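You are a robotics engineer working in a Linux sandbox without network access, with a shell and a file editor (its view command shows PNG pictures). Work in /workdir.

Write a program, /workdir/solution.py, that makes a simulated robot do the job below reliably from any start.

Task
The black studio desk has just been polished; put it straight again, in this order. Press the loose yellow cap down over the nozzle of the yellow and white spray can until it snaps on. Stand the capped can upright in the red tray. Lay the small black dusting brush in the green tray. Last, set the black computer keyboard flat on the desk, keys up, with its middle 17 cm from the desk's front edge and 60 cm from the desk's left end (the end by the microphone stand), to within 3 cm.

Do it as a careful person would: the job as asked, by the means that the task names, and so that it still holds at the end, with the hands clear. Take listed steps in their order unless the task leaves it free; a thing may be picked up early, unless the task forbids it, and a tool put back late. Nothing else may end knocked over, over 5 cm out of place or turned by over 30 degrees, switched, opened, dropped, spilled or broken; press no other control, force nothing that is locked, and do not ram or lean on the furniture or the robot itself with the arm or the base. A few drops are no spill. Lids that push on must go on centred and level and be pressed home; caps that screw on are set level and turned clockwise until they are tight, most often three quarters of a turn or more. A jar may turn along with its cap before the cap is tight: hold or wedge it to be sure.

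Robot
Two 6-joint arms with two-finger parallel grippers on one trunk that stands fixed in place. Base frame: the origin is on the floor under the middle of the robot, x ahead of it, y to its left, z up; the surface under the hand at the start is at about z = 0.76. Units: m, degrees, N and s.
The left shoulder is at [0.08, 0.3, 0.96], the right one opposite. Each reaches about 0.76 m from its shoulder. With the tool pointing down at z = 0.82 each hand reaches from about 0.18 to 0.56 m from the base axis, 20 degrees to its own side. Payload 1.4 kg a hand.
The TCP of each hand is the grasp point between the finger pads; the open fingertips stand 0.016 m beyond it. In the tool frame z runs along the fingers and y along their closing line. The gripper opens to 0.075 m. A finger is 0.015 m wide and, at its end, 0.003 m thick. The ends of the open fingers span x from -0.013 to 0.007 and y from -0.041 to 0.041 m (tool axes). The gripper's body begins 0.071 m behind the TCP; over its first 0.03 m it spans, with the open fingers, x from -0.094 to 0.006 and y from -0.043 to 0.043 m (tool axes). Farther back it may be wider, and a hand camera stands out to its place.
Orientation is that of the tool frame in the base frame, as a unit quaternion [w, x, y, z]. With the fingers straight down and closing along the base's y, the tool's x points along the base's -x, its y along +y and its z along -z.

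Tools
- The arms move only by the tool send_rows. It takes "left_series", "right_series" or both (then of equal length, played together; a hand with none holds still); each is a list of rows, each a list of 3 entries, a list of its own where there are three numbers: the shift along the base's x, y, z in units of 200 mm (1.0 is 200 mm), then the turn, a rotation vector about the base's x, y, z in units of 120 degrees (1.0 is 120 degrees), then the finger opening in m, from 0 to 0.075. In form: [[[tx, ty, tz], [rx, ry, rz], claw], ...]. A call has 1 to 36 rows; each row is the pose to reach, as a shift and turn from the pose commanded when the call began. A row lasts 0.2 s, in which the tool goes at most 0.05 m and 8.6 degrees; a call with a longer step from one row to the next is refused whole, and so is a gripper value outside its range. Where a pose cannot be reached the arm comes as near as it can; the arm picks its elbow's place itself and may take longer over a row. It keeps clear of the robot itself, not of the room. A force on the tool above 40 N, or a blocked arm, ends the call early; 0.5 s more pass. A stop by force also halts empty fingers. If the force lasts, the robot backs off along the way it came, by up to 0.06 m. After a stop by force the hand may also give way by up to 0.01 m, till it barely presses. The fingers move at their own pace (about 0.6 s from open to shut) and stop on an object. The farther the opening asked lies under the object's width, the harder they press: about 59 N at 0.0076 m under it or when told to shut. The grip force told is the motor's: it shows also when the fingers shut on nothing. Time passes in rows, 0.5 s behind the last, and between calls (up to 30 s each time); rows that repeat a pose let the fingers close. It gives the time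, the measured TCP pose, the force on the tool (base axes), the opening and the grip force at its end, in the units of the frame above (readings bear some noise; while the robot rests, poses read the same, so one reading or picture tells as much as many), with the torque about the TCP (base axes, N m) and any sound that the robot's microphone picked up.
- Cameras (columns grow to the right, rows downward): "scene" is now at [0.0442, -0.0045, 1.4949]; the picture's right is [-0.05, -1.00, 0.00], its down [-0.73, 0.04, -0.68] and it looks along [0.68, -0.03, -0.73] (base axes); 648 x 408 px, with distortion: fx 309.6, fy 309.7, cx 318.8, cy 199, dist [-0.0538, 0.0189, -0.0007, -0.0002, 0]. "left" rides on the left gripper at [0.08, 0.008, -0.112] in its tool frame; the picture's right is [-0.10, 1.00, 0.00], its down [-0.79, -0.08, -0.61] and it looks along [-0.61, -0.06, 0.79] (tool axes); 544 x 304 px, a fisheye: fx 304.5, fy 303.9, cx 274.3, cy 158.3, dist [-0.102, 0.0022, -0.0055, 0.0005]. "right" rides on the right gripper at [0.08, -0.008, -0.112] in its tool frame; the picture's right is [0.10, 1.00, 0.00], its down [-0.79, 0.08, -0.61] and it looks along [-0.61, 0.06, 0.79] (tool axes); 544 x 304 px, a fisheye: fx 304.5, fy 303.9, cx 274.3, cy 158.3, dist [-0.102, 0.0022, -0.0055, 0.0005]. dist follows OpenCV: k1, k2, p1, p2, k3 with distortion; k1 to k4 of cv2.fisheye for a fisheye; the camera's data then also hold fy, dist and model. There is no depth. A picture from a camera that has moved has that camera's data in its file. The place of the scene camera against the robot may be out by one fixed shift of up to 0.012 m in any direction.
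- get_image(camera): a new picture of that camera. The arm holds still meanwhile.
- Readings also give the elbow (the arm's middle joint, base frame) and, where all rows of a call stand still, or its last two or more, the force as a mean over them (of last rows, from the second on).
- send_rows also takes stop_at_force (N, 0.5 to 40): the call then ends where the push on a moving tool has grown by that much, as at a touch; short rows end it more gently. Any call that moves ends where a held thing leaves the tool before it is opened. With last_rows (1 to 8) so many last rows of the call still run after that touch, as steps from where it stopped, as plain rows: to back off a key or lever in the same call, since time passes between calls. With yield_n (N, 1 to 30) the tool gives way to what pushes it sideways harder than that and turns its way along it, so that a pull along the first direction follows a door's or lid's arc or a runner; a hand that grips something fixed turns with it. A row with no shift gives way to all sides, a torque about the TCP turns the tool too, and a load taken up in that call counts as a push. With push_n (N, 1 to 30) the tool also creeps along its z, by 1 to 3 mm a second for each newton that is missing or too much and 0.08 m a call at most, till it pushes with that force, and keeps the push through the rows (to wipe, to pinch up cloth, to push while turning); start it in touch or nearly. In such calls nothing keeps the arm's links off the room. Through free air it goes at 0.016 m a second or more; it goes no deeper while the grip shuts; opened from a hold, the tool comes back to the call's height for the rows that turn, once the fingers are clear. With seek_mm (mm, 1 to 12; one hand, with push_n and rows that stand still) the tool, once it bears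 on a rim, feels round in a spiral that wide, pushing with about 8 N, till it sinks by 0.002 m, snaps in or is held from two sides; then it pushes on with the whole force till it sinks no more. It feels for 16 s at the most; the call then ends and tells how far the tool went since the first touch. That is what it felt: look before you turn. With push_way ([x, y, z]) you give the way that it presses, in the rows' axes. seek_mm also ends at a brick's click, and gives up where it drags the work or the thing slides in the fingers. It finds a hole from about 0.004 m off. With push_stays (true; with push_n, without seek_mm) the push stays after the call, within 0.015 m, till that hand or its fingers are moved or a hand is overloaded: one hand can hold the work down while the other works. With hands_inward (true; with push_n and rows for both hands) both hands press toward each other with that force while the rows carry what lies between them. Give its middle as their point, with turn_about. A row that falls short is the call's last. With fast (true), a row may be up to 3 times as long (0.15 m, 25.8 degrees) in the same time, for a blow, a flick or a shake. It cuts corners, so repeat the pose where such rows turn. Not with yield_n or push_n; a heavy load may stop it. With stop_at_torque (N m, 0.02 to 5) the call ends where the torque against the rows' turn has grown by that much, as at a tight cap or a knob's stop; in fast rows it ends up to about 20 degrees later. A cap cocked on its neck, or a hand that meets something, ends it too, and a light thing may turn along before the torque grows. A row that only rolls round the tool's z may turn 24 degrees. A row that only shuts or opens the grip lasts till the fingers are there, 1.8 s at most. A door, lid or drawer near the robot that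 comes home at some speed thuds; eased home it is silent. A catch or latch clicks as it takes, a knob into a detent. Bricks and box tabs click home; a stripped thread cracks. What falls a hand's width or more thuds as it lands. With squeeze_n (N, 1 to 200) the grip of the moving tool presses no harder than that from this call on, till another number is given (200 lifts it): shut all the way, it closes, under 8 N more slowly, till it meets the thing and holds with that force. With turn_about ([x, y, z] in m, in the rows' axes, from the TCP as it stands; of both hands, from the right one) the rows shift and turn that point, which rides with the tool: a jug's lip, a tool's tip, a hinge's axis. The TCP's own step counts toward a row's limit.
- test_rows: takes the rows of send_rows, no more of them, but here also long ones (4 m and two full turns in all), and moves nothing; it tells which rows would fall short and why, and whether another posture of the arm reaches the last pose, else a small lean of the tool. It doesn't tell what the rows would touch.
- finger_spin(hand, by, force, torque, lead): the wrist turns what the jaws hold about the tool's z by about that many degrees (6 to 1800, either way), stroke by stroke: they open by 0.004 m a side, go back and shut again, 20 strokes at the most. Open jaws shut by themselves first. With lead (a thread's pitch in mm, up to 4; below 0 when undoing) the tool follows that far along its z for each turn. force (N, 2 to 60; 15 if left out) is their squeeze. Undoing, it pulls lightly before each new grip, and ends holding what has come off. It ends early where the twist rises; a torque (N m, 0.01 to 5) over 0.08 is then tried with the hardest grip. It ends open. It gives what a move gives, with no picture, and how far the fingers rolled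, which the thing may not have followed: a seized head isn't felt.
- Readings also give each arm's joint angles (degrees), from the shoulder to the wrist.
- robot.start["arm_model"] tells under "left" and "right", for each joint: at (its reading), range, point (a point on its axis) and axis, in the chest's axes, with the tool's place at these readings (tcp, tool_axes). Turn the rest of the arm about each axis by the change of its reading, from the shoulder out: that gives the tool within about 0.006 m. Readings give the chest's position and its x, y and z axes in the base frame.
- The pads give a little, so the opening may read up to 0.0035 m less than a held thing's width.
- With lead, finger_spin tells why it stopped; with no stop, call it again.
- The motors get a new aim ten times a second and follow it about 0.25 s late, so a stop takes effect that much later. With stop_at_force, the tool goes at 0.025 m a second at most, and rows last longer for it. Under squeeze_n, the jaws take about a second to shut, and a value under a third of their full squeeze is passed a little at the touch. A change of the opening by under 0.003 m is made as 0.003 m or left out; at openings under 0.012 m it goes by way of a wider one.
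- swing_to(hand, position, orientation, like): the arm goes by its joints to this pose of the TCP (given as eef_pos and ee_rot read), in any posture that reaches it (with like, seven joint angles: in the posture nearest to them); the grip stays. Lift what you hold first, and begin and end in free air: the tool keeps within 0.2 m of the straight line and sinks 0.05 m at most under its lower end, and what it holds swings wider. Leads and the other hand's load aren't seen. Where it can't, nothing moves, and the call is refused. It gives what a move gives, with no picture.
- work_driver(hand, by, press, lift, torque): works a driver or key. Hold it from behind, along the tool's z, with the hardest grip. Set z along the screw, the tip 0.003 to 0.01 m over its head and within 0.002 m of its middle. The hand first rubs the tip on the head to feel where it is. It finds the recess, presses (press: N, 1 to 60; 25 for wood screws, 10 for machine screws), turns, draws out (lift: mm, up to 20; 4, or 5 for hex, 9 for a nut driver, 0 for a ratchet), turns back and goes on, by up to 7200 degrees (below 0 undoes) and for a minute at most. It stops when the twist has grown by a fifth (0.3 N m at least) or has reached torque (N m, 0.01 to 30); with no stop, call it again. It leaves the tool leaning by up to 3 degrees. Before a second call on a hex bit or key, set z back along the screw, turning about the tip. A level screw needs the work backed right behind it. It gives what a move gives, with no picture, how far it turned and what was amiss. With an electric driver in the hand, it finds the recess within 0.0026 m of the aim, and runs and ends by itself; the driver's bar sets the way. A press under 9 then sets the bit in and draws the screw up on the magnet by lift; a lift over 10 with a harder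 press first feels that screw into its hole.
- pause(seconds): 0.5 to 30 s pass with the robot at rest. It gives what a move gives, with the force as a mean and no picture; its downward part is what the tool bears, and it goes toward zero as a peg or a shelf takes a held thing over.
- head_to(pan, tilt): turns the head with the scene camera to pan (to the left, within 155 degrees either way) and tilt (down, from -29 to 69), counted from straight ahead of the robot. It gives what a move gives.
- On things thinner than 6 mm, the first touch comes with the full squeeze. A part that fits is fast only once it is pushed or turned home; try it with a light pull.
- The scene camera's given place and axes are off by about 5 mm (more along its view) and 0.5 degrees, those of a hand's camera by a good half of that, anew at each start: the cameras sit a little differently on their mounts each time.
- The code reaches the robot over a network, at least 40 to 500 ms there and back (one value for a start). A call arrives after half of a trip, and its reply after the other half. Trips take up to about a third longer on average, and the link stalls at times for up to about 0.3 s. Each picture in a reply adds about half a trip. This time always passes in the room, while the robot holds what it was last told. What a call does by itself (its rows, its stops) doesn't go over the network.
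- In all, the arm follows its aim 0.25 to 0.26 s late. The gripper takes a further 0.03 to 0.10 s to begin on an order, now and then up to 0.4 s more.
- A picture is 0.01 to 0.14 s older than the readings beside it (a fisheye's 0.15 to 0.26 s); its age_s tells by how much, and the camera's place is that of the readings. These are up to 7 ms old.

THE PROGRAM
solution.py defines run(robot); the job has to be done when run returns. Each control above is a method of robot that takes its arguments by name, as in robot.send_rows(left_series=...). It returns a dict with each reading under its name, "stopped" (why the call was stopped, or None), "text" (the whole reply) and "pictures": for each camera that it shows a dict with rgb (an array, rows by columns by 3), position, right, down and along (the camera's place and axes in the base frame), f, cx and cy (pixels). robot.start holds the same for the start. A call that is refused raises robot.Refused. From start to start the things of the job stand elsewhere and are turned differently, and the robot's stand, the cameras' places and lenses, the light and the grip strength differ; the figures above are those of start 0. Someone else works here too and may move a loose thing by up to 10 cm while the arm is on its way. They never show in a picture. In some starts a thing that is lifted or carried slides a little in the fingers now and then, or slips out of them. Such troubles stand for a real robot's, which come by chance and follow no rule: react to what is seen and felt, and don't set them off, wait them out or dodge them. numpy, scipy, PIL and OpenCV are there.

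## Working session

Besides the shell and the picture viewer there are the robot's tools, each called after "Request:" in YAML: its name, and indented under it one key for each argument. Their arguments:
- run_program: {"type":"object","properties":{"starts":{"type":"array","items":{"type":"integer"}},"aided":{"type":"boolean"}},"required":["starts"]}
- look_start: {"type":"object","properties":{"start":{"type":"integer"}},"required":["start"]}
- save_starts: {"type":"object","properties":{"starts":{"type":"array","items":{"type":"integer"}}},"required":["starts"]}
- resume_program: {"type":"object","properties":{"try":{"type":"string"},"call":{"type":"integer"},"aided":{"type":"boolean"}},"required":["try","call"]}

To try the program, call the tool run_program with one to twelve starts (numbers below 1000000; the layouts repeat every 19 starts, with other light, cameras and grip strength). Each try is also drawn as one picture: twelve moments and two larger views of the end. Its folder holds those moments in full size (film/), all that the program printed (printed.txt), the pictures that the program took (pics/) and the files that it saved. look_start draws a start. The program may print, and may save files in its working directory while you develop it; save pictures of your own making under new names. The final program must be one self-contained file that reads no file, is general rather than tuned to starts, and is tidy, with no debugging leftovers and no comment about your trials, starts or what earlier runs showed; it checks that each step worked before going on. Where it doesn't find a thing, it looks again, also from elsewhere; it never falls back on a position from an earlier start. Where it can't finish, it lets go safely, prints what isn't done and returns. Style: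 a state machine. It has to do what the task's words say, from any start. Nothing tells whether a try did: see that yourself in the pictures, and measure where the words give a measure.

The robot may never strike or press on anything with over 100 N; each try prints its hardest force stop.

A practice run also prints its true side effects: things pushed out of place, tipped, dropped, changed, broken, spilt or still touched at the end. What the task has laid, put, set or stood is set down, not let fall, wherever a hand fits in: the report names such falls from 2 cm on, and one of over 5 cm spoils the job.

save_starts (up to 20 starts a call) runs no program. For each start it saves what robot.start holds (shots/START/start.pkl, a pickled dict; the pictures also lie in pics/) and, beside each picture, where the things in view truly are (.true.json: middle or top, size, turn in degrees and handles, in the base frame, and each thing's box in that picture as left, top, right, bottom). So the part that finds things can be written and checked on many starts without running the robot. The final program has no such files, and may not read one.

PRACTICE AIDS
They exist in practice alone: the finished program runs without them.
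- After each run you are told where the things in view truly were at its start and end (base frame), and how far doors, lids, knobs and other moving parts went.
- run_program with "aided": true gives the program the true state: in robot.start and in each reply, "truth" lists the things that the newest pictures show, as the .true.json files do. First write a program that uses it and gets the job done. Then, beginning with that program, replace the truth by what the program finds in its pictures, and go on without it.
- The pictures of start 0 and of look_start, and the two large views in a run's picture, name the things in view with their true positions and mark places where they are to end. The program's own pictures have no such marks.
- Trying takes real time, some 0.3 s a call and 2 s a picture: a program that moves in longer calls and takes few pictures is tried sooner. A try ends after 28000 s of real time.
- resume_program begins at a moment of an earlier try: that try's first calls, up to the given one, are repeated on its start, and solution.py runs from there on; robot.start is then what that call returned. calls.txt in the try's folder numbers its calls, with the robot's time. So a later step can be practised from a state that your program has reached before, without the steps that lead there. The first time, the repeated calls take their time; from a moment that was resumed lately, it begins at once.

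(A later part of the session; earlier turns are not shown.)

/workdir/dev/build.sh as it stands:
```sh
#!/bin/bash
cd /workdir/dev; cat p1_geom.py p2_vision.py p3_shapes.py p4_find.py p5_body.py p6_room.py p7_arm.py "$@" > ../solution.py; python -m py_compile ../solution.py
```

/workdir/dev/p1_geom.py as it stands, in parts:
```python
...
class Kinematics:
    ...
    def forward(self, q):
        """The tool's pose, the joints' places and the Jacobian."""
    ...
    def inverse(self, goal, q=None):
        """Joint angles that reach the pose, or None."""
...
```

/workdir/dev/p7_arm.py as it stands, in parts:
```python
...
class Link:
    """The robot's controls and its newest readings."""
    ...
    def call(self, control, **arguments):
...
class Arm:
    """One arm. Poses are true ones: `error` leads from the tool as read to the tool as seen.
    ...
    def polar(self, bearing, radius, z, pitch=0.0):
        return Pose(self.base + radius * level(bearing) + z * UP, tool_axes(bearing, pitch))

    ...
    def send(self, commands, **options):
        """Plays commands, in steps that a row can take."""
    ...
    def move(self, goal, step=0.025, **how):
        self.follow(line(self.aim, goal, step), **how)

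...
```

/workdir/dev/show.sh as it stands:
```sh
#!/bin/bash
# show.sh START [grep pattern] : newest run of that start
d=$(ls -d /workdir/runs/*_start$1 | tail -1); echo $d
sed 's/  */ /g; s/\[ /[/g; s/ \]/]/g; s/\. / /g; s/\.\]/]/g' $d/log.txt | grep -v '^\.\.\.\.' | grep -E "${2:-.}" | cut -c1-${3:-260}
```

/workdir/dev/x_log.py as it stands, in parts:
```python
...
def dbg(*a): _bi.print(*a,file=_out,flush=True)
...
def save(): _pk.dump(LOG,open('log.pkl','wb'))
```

```bash
cd /workdir/dev; ./show.sh 5 '^Q' 150
```

```text
/workdir/runs/019_start5
Q [0, 0, -2] 1 cmd-meas [0.6 -0.8 -3.5] [-0.12 0.57 0.01 -0.48 -0.08 0.29]
Q [0, 0, -2] 1 cmd-meas [0.5 -0.9 -5.2] [-0.14 0.71 0.22 -0.83 -0.08 0.28]
Q [0, 0, -2] 1 cmd-meas [-0.5 -0.4 -5.5] [-0.13 0.62 0.39 -0.78 -0.06 0.26]
Q [0, 0, -2] 1 cmd-meas [-0.9 -0.2 -5.3] [-0.14 0.43 0.67 -0.99 -0.08 0.28]
Q [0, 0, -2] 1 cmd-meas [-2.7 0.4 -6] [-0.18 0.39 0.8 -0.71 -0.17 0.12]
Q [0, 0, -2] 1 cmd-meas [-2.2 0.6 -5.5] [-0.09 0.31 0.82 -0.73 -0.1 0.2]
Q [0, 0, 2] 1 cmd-meas [-2.2 0.8 -3.7] [-0.1 0.23 0.45 -0.21 -0.13 0.19]
Q [0, 0, 2] 1 cmd-meas [-2.1 0.5 -1.6] [-0.09 -0.02 0.33 0.02 -0.04 0.18]
Q [0, 0, 2] 1 cmd-meas [-1.3 -0.2 0.6] [-0.19 -0.26 0.16 0.09 -0.1 0.2]
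Q [0, 0, 2] 1 cmd-meas [-1.1 0 2.5] [-0.09 -0.44 0.04 0.4 -0.1 0.2]
Q [0, 0, 2] 1 cmd-meas [0 -0.2 4.5] [-0.09 -0.63 -0.18 0.51 -0.1 0.2]
Q [0, 0, 2] 1 cmd-meas [1.2 -1.4 6.6] [-0.19 -0.72 -0.41 0.52 -0.1 0.1]
Q [0, 0, 2] 1 cmd-meas [2.2 -1.5 6.8] [-0.15 -0.7 -0.45 0.32 -0.22 0.09]
Q [0, 0, 2] 1 cmd-meas [2.2 -1.4 7.4] [-0.09 -0.77 -0.48 0.4 -0.08 0.12]
Q [0, 0, -5] 1 cmd-meas [0.5 -0.5 2] [-0.08 -0.31 0.05 -0.11 -0.07 0.22]
Q [0, 0, 5] 1 cmd-meas [1.6 -1.1 7.2] [-0.09 -0.77 -0.38 0.45 -0.1 0.2]
Q [0, 0, -10] 1 cmd-meas [-1.7 0.3 -1.8] [-0.09 0.04 0.36 -0.1 -0.1 0.2]
Q [0, 0, 10] 1 cmd-meas [3.9 -2.4 8.7] [-0.15 -0.78 -0.73 0.3 -0.17 0.1]
Q [0, 0, -10] 4 cmd-meas [-1.9 0.4 -2.1] [-0.13 0.16 0.15 0.15 -0.14 0.16]
Q [0, 0, 10] 4 cmd-meas [2.3 -1.4 8.4] [-0.09 -0.79 -0.77 0.75 -0.1 0.2]
Q [0, 0, -25] 2 cmd-meas [-2.5 1.4 -5.8] [-0.04 0.69 0.16 0.1 -0.12 0.23]
Q [0, 0, 25] 2 cmd-meas [3.1 -1.5 9.3] [-0.09 -0.99 -0.57 0.46 -0.1 0.2]
Q [0, 0, -25] 8 cmd-meas [-1.8 0.4 -5.3] [-0.09 0.62 0.16 -0.08 -0.1 0.21]
Q [0, 0, 25] 8 cmd-meas [2.6 -1.8 7.6] [-0.13 -0.77 -0.51 0.32 -0.12 0.09]
Q [-2, 1, 0] 1 cmd-meas [0.1 -0.7 6.2] [-0.16 -0.92 -0.04 0.35 -0.15 0.18]
Q [-2, 1, 0] 1 cmd-meas [-0.4 0.5 3.9] [-0 -0.72 0.17 0.18 -0.04 0.29]
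Q [-2, 1, 0] 1 cmd-meas [0.9 -1.3 3.4] [-0.17 -0.49 0.03 -0.14 -0.09 0.23]
Q [-2, 1, 0] 1 cmd-meas [0.8 -1.3 4.2] [-0.16 -0.66 0.09 -0.17 -0.06 0.17]
Q [2, -1, 0] 1 cmd-meas [3 -1.8 4.3] [-0.14 -0.22 -0.57 0.07 -0.18 0.1]
Q [2, -1, 0] 1 cmd-meas [2.1 -1.5 1.8] [-0.11 0.16 -0.62 0.2 -0.03 0.3]
Q [2, -1, 0] 1 cmd-meas [1.1 -0.9 -1] [-0.13 0.63 -0.75 0.48 -0.17 0.17]
Q [2, -1, 0] 1 cmd-meas [0.4 -0.5 -1.2] [-0.11 0.56 -0.65 0.55 -0.14 0.18]
Q [2, -1, 0] 1 cmd-meas [0.9 -1 -1.4] [-0.1 0.68 -0.84 0.65 -0.1 0.2]
Q [2, -1, 0] 1 cmd-meas [0.9 -0.6 -1.8] [-0.11 0.72 -0.8 0.56 -0.1 0.19]
Q [0, 0, 0] 1 cmd-meas [0.8 -0.5 -1.9] [-0.08 0.69 -0.68 0.45 -0.12 0.21]
```

```bash
cd /workdir/dev; cat > e6.py <<'E'
def run(robot):
    try: body(robot)
    finally: save()
def body(robot):
    l=Link(robot)
    for side,sg in (('right',-1),('left',1)):
        R=Arm(l,side); K=R.kinematics; R.friction*=0
        for r,z,p in ((.3,.96,0),(.24,.86,0),(.42,.86,25),(.42,.98,30),(.53,.86,25),(.52,.99,35)):
            P=R.polar(sg*35,r,z,p); R.drift*=0; R.move(P,free=False); q=K.inverse(P,R.joints); e=[]
            late=K.inverse(R.reading,R.joints); l.call('pause',seconds=1); late=K.inverse(R.reading,R.joints)-late
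            for s in (1,-1):
                d=s*np.array([2.5,-2.5,-2.5,-2.5,2.5,2.5]); R.send([K.forward(q-d)[0]]*3+[K.forward(q-d/2)[0],P,P])
                e.append(K.inverse(P,R.joints)-K.inverse(R.reading,R.joints))
            dbg('Q',side[0],r,z,p,'f',((e[0]-e[1])/2*[1,-1,-1,-1,1,1]).round(2),'b',((e[0]+e[1])/2).round(2),'late',np.abs(late).max().round(2))
E
./build.sh x_log.py e6.py
```

```text
(no output)
```

Request:
run_program:
  starts: [0,5,3]

```text
start 0: the program crashed; ended at 44 s after 24 calls; force stops 0; side effects: none; picture: runs/020_start0/film.png
truly, at the start (base frame, m): furniture polish can middle [0.547, -0.022, 0.857], turned 81.0 degrees; reject tray top [0.53, -0.13, 0.763], turned -90.0 degrees; dusting brush middle [0.413, -0.145, 0.777], turned -149.0 degrees; tested tray top [0.48, -0.25, 0.763], turned 0.0 degrees; computer keyboard middle [0.418, 0.46, 0.768], turned -91.0 degrees; studio desk middle [0.71, -0.522, 0.384], turned -90.0 degrees; keypad five key middle [0.406, 0.297, 0.784], slid to -0.0 (shut 0.0, open 0.004); keypad two key middle [0.387, 0.297, 0.784], slid to -0.0 (shut 0.0, open 0.004); keypad six key middle [0.405, 0.278, 0.784], slid to -0.0 (shut 0.0, open 0.004); keypad four key middle [0.406, 0.315, 0.784], slid to -0.0 (shut 0.0, open 0.004); keypad three key middle [0.387, 0.278, 0.784], slid to -0.0 (shut 0.0, open 0.004); keypad one key middle [0.387, 0.315, 0.784], slid to -0.0 (shut 0.0, open 0.004); keypad eight key middle [0.424, 0.296, 0.784], slid to -0.0 (shut 0.0, open 0.004); keypad zero key middle [0.368, 0.306, 0.784], slid to -0.0 (shut 0.0, open 0.004); keypad nine key middle [0.424, 0.278, 0.784], slid to -0.0 (shut 0.0, open 0.004); keypad seven key middle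 [0.425, 0.315, 0.784], slid to -0.0 (shut 0.0, open 0.004)
truly, at the end (base frame, m): furniture polish can middle [0.547, -0.022, 0.857], turned 81.0 degrees; reject tray top [0.53, -0.13, 0.763], turned -90.0 degrees; dusting brush middle [0.413, -0.145, 0.777], turned -149.0 degrees; tested tray top [0.48, -0.25, 0.763], turned 0.0 degrees; computer keyboard middle [0.418, 0.46, 0.768], turned -91.0 degrees; studio desk middle [0.71, -0.522, 0.384], turned -90.0 degrees; keypad five key middle [0.406, 0.297, 0.784], slid to -0.0 (shut 0.0, open 0.004); keypad two key middle [0.387, 0.297, 0.784], slid to -0.0 (shut 0.0, open 0.004); keypad four key middle [0.406, 0.315, 0.784], slid to -0.0 (shut 0.0, open 0.004); keypad six key middle [0.405, 0.278, 0.784], slid to -0.0 (shut 0.0, open 0.004); keypad one key middle [0.387, 0.315, 0.784], slid to -0.0 (shut 0.0, open 0.004); keypad three key middle [0.387, 0.278, 0.784], slid to -0.0 (shut 0.0, open 0.004); keypad eight key middle [0.424, 0.296, 0.784], slid to -0.0 (shut 0.0, open 0.004); keypad zero key middle [0.368, 0.306, 0.784], slid to -0.0 (shut 0.0, open 0.004); keypad seven key middle [0.425, 0.315, 0.784], slid to -0.0 (shut 0.0, open 0.004); keypad nine key middle [0.424, 0.278, 0.784], slid to -0.0 (shut 0.0, open 0.004)
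truly, parts that move: keypad five key slides from 0 (shut) to 4 (open) mm: -0 at the start, -0 to -0 on the way, -0 at the end; keypad two key slides from 0 (shut) to 4 (open) mm: -0 at the start, -0 to -0 on the way, -0 at the end; keypad six key slides from 0 (shut) to 4 (open) mm: -0 at the start, -0 to -0 on the way, -0 at the end; keypad four key slides from 0 (shut) to 4 (open) mm: -0 at the start, -0 to -0 on the way, -0 at the end; keypad three key slides from 0 (shut) to 4 (open) mm: -0 at the start, -0 to -0 on the way, -0 at the end; keypad one key slides from 0 (shut) to 4 (open) mm: -0 at the start, -0 to -0 on the way, -0 at the end; keypad eight key slides from 0 (shut) to 4 (open) mm: -0 at the start, -0 to -0 on the way, -0 at the end; keypad zero key slides from 0 (shut) to 4 (open) mm: -0 at the start, -0 to -0 on the way, -0 at the end
Traceback (most recent call last):
  File "solution.py", line 1125, in run
    try: body(robot)
         ~~~~^^^^^^^
  File "solution.py", line 1130, in body
    R=Arm(l,side); K=R.kinematics; R.friction*=0
  File "solution.py", line 901, in __init__
    self.kinematics = Kinematics(start["arm_model"][side], np.array(start["chest position"]))
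                                 ~~~~~^^^^^^^^^^^^^
KeyError: 'arm_model'

start 5: the program crashed; ended at 47 s after 24 calls; force stops 0; side effects: none; picture: runs/020_start5/film.png
truly, at the start (base frame, m): furniture polish can middle [0.489, -0.066, 0.857], turned 153.0 degrees; reject tray top [0.48, -0.18, 0.763], turned -90.0 degrees; dusting brush middle [0.334, -0.142, 0.777], turned -29.0 degrees; tested tray top [0.43, -0.3, 0.763], turned 0.0 degrees; computer keyboard middle [0.406, 0.415, 0.768], turned -91.0 degrees; studio desk middle [0.66, -0.572, 0.384], turned -90.0 degrees; page down key middle [0.413, 0.293, 0.784], slid to -0.0 (shut 0.0, open 0.004); end key middle [0.413, 0.312, 0.784], slid to -0.0 (shut 0.0, open 0.004); up key middle [0.376, 0.313, 0.784], slid to -0.0 (shut 0.0, open 0.004); keypad four key middle [0.394, 0.27, 0.784], slid to -0.0 (shut 0.0, open 0.004); keypad seven key middle [0.413, 0.27, 0.784], slid to -0.0 (shut 0.0, open 0.004); page up key middle [0.432, 0.293, 0.784], slid to -0.0 (shut 0.0, open 0.004); delete key middle [0.413, 0.331, 0.784], slid to -0.0 (shut 0.0, open 0.004); home key middle [0.432, 0.312, 0.784], slid to -0.0 (shut 0.0, open 0.004); keypad one key middle [0.375, 0.27, 0.784], slid to -0.0 (shut 0.0, open 0.004); right key middle [0.357, 0.294, 0.784], slid to -0.0 (shut 0.0, open 0.004)
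truly, at the end (base frame, m): furniture polish can middle [0.489, -0.066, 0.857], turned 153.0 degrees; reject tray top [0.48, -0.18, 0.763], turned -90.0 degrees; dusting brush middle [0.334, -0.142, 0.777], turned -29.0 degrees; tested tray top [0.43, -0.3, 0.763], turned 0.0 degrees; computer keyboard middle [0.406, 0.415, 0.768], turned -91.0 degrees; studio desk middle [0.66, -0.572, 0.384], turned -90.0 degrees; metronome weight middle [0.531, -0.592, 0.902], slid to 0.0399 (shut 0.0, open 0.075); page down key middle [0.413, 0.293, 0.784], slid to -0.0 (shut 0.0, open 0.004); end key middle [0.413, 0.312, 0.784], slid to -0.0 (shut 0.0, open 0.004); up key middle [0.376, 0.313, 0.784], slid to -0.0 (shut 0.0, open 0.004); keypad four key middle [0.394, 0.27, 0.784], slid to -0.0 (shut 0.0, open 0.004); keypad seven key middle [0.413, 0.27, 0.784], slid to -0.0 (shut 0.0, open 0.004); page up key middle [0.432, 0.293, 0.784], slid to -0.0 (shut 0.0, open 0.004); delete key middle [0.413, 0.331, 0.784], slid to -0.0 (shut 0.0, open 0.004); home key middle [0.432, 0.312, 0.784], slid to -0.0 (shut 0.0, open 0.004); keypad one key middle [0.375, 0.27, 0.784], slid to -0.0 (shut 0.0, open 0.004)
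truly, parts that move: page down key slides from 0 (shut) to 4 (open) mm: -0 at the start, -0 to -0 on the way, -0 at the end; end key slides from 0 (shut) to 4 (open) mm: -0 at the start, -0 to -0 on the way, -0 at the end; up key slides from 0 (shut) to 4 (open) mm: -0 at the start, -0 to -0 on the way, -0 at the end; keypad four key slides from 0 (shut) to 4 (open) mm: -0 at the start, -0 to -0 on the way, -0 at the end; keypad seven key slides from 0 (shut) to 4 (open) mm: -0 at the start, -0 to -0 on the way, -0 at the end; page up key slides from 0 (shut) to 4 (open) mm: -0 at the start, -0 to -0 on the way, -0 at the end; delete key slides from 0 (shut) to 4 (open) mm: -0 at the start, -0 to -0 on the way, -0 at the end; home key slides from 0 (shut) to 4 (open) mm: -0 at the start, -0 to -0 on the way, -0 at the end
Traceback (most recent call last):
  File "solution.py", line 1125, in run
    try: body(robot)
         ~~~~^^^^^^^
  File "solution.py", line 1130, in body
    R=Arm(l,side); K=R.kinematics; R.friction*=0
  File "solution.py", line 901, in __init__
    self.kinematics = Kinematics(start["arm_model"][side], np.array(start["chest position"]))
                                 ~~~~~^^^^^^^^^^^^^
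KeyError: 'arm_model'

start 3: the program crashed; ended at 44 s after 24 calls; force stops 0; side effects: none; picture: runs/020_start3/film.png
truly, at the start (base frame, m): furniture polish can middle [0.544, -0.053, 0.857], turned 57.0 degrees; reject tray top [0.58, -0.18, 0.763], turned -90.0 degrees; dusting brush middle [0.394, -0.326, 0.777], turned -93.0 degrees; tested tray top [0.53, -0.3, 0.763], turned 0.0 degrees; computer keyboard middle [0.483, 0.425, 0.768], turned -91.0 degrees; studio desk middle [0.76, -0.572, 0.384], turned -90.0 degrees; right key middle [0.434, 0.304, 0.784], slid to -0.0 (shut 0.0, open 0.004); down key middle [0.434, 0.323, 0.784], slid to -0.0 (shut 0.0, open 0.004); keypad zero key middle [0.433, 0.271, 0.784], slid to -0.0 (shut 0.0, open 0.004); left key middle [0.434, 0.342, 0.784], slid to -0.0 (shut 0.0, open 0.004); keypad one key middle [0.452, 0.28, 0.784], slid to -0.0 (shut 0.0, open 0.004); up key middle [0.453, 0.323, 0.784], slid to -0.0 (shut 0.0, open 0.004); keypad two key middle [0.452, 0.262, 0.784], slid to -0.0 (shut 0.0, open 0.004); keypad period key middle [0.433, 0.243, 0.784], slid to -0.0 (shut 0.0, open 0.004); keypad four key middle [0.471, 0.28, 0.784], slid to -0.0 (shut 0.0, open 0.004); right control key middle [0.435, 0.367, 0.784], slid to -0.0 (shut 0.0, open 0.004)
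truly, at the end (base frame, m): furniture polish can middle [0.544, -0.053, 0.857], turned 57.0 degrees; reject tray top [0.58, -0.18, 0.763], turned -90.0 degrees; dusting brush middle [0.394, -0.326, 0.777], turned -93.0 degrees; tested tray top [0.53, -0.3, 0.763], turned 0.0 degrees; computer keyboard middle [0.483, 0.425, 0.768], turned -91.0 degrees; studio desk middle [0.76, -0.572, 0.384], turned -90.0 degrees; right key middle [0.434, 0.304, 0.784], slid to -0.0 (shut 0.0, open 0.004); down key middle [0.434, 0.323, 0.784], slid to -0.0 (shut 0.0, open 0.004); keypad zero key middle [0.433, 0.271, 0.784], slid to -0.0 (shut 0.0, open 0.004); left key middle [0.434, 0.342, 0.784], slid to -0.0 (shut 0.0, open 0.004); keypad one key middle [0.452, 0.28, 0.784], slid to -0.0 (shut 0.0, open 0.004); up key middle [0.453, 0.323, 0.784], slid to -0.0 (shut 0.0, open 0.004); keypad two key middle [0.452, 0.262, 0.784], slid to -0.0 (shut 0.0, open 0.004); keypad period key middle [0.433, 0.243, 0.784], slid to -0.0 (shut 0.0, open 0.004); keypad four key middle [0.471, 0.28, 0.784], slid to -0.0 (shut 0.0, open 0.004); right control key middle [0.435, 0.367, 0.784], slid to -0.0 (shut 0.0, open 0.004)
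truly, parts that move: right key slides from 0 (shut) to 4 (open) mm: -0 at the start, -0 to -0 on the way, -0 at the end; down key slides from 0 (shut) to 4 (open) mm: -0 at the start, -0 to -0 on the way, -0 at the end; keypad zero key slides from 0 (shut) to 4 (open) mm: -0 at the start, -0 to -0 on the way, -0 at the end; left key slides from 0 (shut) to 4 (open) mm: -0 at the start, -0 to -0 on the way, -0 at the end; keypad one key slides from 0 (shut) to 4 (open) mm: -0 at the start, -0 to -0 on the way, -0 at the end; up key slides from 0 (shut) to 4 (open) mm: -0 at the start, -0 to -0 on the way, -0 at the end; keypad two key slides from 0 (shut) to 4 (open) mm: -0 at the start, -0 to -0 on the way, -0 at the end; keypad period key slides from 0 (shut) to 4 (open) mm: -0 at the start, -0 to -0 on the way, -0 at the end
Traceback (most recent call last):
  File "solution.py", line 1125, in run
    try: body(robot)
         ~~~~^^^^^^^
  File "solution.py", line 1130, in body
    R=Arm(l,side); K=R.kinematics; R.friction*=0
  File "solution.py", line 901, in __init__
    self.kinematics = Kinematics(start["arm_model"][side], np.array(start["chest position"]))
                                 ~~~~~^^^^^^^^^^^^^
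KeyError: 'arm_model'
```

```bash
cd /workdir/dev; for s in 0 5 3; do ./show.sh $s '^Q' 150; done
```

```text
/workdir/runs/020_start0
Q r 0.3 0.96 0 f [0.05 0.61 0.49 0.05 0.2 0.29] b [0.14 -0.44 0.33 -0.14 -0 0.21] late 0.04
Q r 0.24 0.86 0 f [0.19 0.34 0.5 0.13 0.2 0.33] b [-0.11 -0.02 0.04 0.01 0.1 -0.16] late 0.0
Q r 0.42 0.86 25 f [0.23 0.68 0.36 0.31 0.3 0.33] b [0.07 -0.26 0.09 -0.05 -0.01 0.23] late 0.04
Q r 0.42 0.98 30 f [0.16 0.4 0.87 0.19 0.22 0.14] b [0.24 0.09 -0.48 0.25 0.17 0.27] late 0.09
Q r 0.53 0.86 25 f [0.09 1.25 -0.28 0.78 0.11 0.13] b [0.07 0.23 -0.24 -0.15 -0.01 0.1] late 0.04
Q r 0.52 0.99 35 f [-0.02 0.67 0.63 0.44 0.15 0.03] b [-0.12 -0.07 0.09 -0.04 -0.08 -0.07] late 0.0
/workdir/runs/020_start5
Q r 0.3 0.96 0 f [0.2 0.55 0.7 -0.14 0.59 0.1] b [0.31 -0.31 0.32 -0.21 0.1 0.31] late 0.0
Q r 0.24 0.86 0 f [0.29 0.36 0.44 0.17 0.56 0.28] b [0.2 -0.35 0.28 -0.01 0.06 0.19] late 0.0
Q r 0.42 0.86 25 f [0.16 0.58 0.74 -0.18 0.39 0.25] b [-0.03 -0 -0.45 0.21 -0.01 -0.04] late 0.0
Q r 0.42 0.98 30 f [0.08 0.64 0.42 0.33 0.24 -0.03] b [0.19 -0.32 -0.21 0.24 0.05 0.18] late 0.12
Q r 0.53 0.86 25 f [0.45 -0.1 -0.05 1 0.85 0.5] b [-0.74 2.77 0.65 0.43 2.05 -0.1] late 0.02
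Q r 0.52 0.99 35 f [0.26 0.92 0.23 0.33 0.45 0.18] b [-0.03 -0.09 0.05 -0.15 -0.15 0.09] late 0.13
/workdir/runs/020_start3
Q r 0.3 0.96 0 f [0.18 0.62 0.29 0.29 0.42 0.31] b [0.02 -0.22 0.11 0.1 0.07 0.1] late 0.04
Q r 0.24 0.86 0 f [0.28 0.34 0.05 0.26 0.35 0.25] b [0.08 -0.01 -0.02 0.07 0.05 -0.04] late 0.04
Q r 0.42 0.86 25 f [0.1 0.41 0.4 0.15 0.4 0.2] b [0 -0.2 0.09 -0.24 0.19 -0.09] late 0.02
Q r 0.42 0.98 30 f [0.17 0.7 0.37 0.42 0.28 0.26] b [0.28 0.01 -0.24 0.23 0.37 -0.04] late 0.0
Q r 0.53 0.86 25 f [0.05 0.8 0.29 0.18 0.21 0.24] b [-0.05 -0.53 0.32 -0.26 0.11 -0.25] late 0.0
Q r 0.52 0.99 35 f [0.15 0.74 -0.18 0.48 0.2 0.14] b [-0.02 -0.41 0.99 -0.34 0.15 -0.05] late 0.0
```

```bash
cd /workdir/dev; ls -la; wc -l p*.py x_*.py; cat build.sh sm.sh show.sh
```

```text
total 384
drwxr-xr-x 2 agent agent  4096 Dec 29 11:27 .
drwxr-xr-x 8 agent agent  4096 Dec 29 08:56 ..
-rw-r--r-- 1 agent agent  3671 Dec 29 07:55 base.py
-rwxr-xr-x 1 agent agent   172 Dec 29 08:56 build.sh
-rw-r--r-- 1 agent agent  1598 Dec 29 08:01 e1.py
-rw-r--r-- 1 agent agent  1850 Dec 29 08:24 e2.py
-rw-r--r-- 1 agent agent  1054 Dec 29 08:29 e3.py
-rw-r--r-- 1 agent agent  1466 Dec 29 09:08 e4.py
-rw-r--r-- 1 agent agent  1237 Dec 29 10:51 e5.py
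-rw-r--r-- 1 agent agent   873 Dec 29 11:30 e6.py
-rw-r--r-- 1 agent agent   209 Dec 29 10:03 ed.py
-rw-r--r-- 1 agent agent  3000 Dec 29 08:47 lib.py
-rw-r--r-- 1 agent agent   905 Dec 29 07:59 mont.py
-rw-r--r-- 1 agent agent  1896 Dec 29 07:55 mv.py
-rw-r--r-- 1 agent agent 28018 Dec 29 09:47 old_p8.py
-rw-r--r-- 1 agent agent 29717 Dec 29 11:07 old_p8b.py
-rw-r--r-- 1 agent agent  5580 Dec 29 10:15 p1_geom.py
-rw-r--r-- 1 agent agent 14085 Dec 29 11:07 p2_vision.py
-rw-r--r-- 1 agent agent 10387 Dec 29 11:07 p3_shapes.py
-rw-r--r-- 1 agent agent  3069 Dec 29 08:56 p4_find.py
-rw-r--r-- 1 agent agent  1652 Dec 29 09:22 p5_body.py
-rw-r--r-- 1 agent agent  3747 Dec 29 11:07 p6_room.py
-rw-r--r-- 1 agent agent 10779 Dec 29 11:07 p7_arm.py
-rw-r--r-- 1 agent agent 34301 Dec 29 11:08 p8_job.py
-rw-r--r-- 1 agent agent  1748 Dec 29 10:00 rp.py
-rwxr-xr-x 1 agent agent   258 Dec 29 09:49 show.sh
-rwxr-xr-x 1 agent agent   685 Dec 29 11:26 sm.sh
-rw-r--r-- 1 agent agent   837 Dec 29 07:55 t1.py
-rw-r--r-- 1 agent agent   988 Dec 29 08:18 t10.py
-rw-r--r-- 1 agent agent   323 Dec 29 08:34 t11.py
-rw-r--r-- 1 agent agent   696 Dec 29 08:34 t12.py
-rw-r--r-- 1 agent agent   444 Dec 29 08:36 t13.py
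-rw-r--r-- 1 agent agent  1394 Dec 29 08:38 t14.py
-rw-r--r-- 1 agent agent   896 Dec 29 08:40 t15.py
-rw-r--r-- 1 agent agent  1210 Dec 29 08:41 t16.py
-rw-r--r-- 1 agent agent   375 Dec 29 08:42 t17.py
-rw-r--r-- 1 agent agent  1632 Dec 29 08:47 t18.py
-rw-r--r-- 1 agent agent  1188 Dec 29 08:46 t19.py
-rw-r--r-- 1 agent agent  1068 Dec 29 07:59 t2.py
-rw-r--r-- 1 agent agent   875 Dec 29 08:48 t20.py
-rw-r--r-- 1 agent agent   912 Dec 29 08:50 t21.py
-rw-r--r-- 1 agent agent  1891 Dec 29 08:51 t22.py
-rw-r--r-- 1 agent agent  1349 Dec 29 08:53 t23.py
-rw-r--r-- 1 agent agent   534 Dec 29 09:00 t24.py
-rw-r--r-- 1 agent agent   360 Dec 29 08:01 t3.py
-rw-r--r-- 1 agent agent   414 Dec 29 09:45 t30.py
-rw-r--r-- 1 agent agent   794 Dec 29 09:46 t31.py
-rw-r--r-- 1 agent agent  1216 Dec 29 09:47 t32.py
-rw-r--r-- 1 agent agent   770 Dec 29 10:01 t33.py
-rw-r--r-- 1 agent agent   833 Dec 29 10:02 t34.py
-rw-r--r-- 1 agent agent   781 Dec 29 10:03 t35.py
-rw-r--r-- 1 agent agent   690 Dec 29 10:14 t36.py
-rw-r--r-- 1 agent agent   307 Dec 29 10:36 t37.py
-rw-r--r-- 1 agent agent   942 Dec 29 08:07 t4.py
-rw-r--r-- 1 agent agent   899 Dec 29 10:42 t40.py
-rw-r--r-- 1 agent agent  1070 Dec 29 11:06 t41.py
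-rw-r--r-- 1 agent agent  1113 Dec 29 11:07 t42.py
-rw-r--r-- 1 agent agent   456 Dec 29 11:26 t43.py
-rw-r--r-- 1 agent agent   783 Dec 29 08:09 t5.py
-rw-r--r-- 1 agent agent   706 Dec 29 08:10 t6.py
-rw-r--r-- 1 agent agent   406 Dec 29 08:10 t7.py
-rw-r--r-- 1 agent agent  3047 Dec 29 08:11 t8.py
-rw-r--r-- 1 agent agent   319 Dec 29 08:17 t9.py
-rw-r--r-- 1 agent agent  2719 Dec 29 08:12 x_arm.py
-rw-r--r-- 1 agent agent  1662 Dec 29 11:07 x_dbg.py
-rw-r--r-- 1 agent agent  1416 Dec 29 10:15 x_log.py
-rw-r--r-- 1 agent agent    81 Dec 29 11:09 x_tmp.py
  166 p1_geom.py
  304 p2_vision.py
  215 p3_shapes.py
   60 p4_find.py
   35 p5_body.py
   80 p6_room.py
  238 p7_arm.py
  656 p8_job.py
   53 x_arm.py
   28 x_dbg.py
   25 x_log.py
    2 x_tmp.py
 1862 total
#!/bin/bash
cd /workdir/dev; cat p1_geom.py p2_vision.py p3_shapes.py p4_find.py p5_body.py p6_room.py p7_arm.py "$@" > ../solution.py; python -m py_compile ../solution.py
#!/bin/bash
# sm.sh STARTS... : short summary
for s in "$@"; do d=$(ls -d /workdir/runs/*_start$s | tail -1); python - $d <<'P'
import sys,re
t=open(sys.argv[1]+'/log.txt').read().split('\n'); out=[]
for i,l in enumerate(t):
    if l.startswith('=='): out.append(l.split()[1].replace('survey','.').replace('shift_keyboard','kb'))
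    elif l.startswith('!!'): out.append('<'+l[3:].split(': ',1)[-1]+'>')
    elif '**' in l:
        m=re.search(r'F \[.*?(-[\d.]+) *\] ft \[.*, (.*?)\]',t[i+1]) if i+1<len(t) else None
        out.append('**'+re.sub(r'\s+',' ',l.replace('**','').strip())[:70]+(f' F{m.group(1)} ft{m.group(2)}' if m else ''))
print(sys.argv[1][14:],' '.join(out))
P
done
#!/bin/bash
# show.sh START [grep pattern] : newest run of that start
d=$(ls -d /workdir/runs/*_start$1 | tail -1); echo $d
sed 's/  */ /g; s/\[ /[/g; s/ \]/]/g; s/\. / /g; s/\.\]/]/g' $d/log.txt | grep -v '^\.\.\.\.' | grep -E "${2:-.}" | cut -c1-${3:-260}
```

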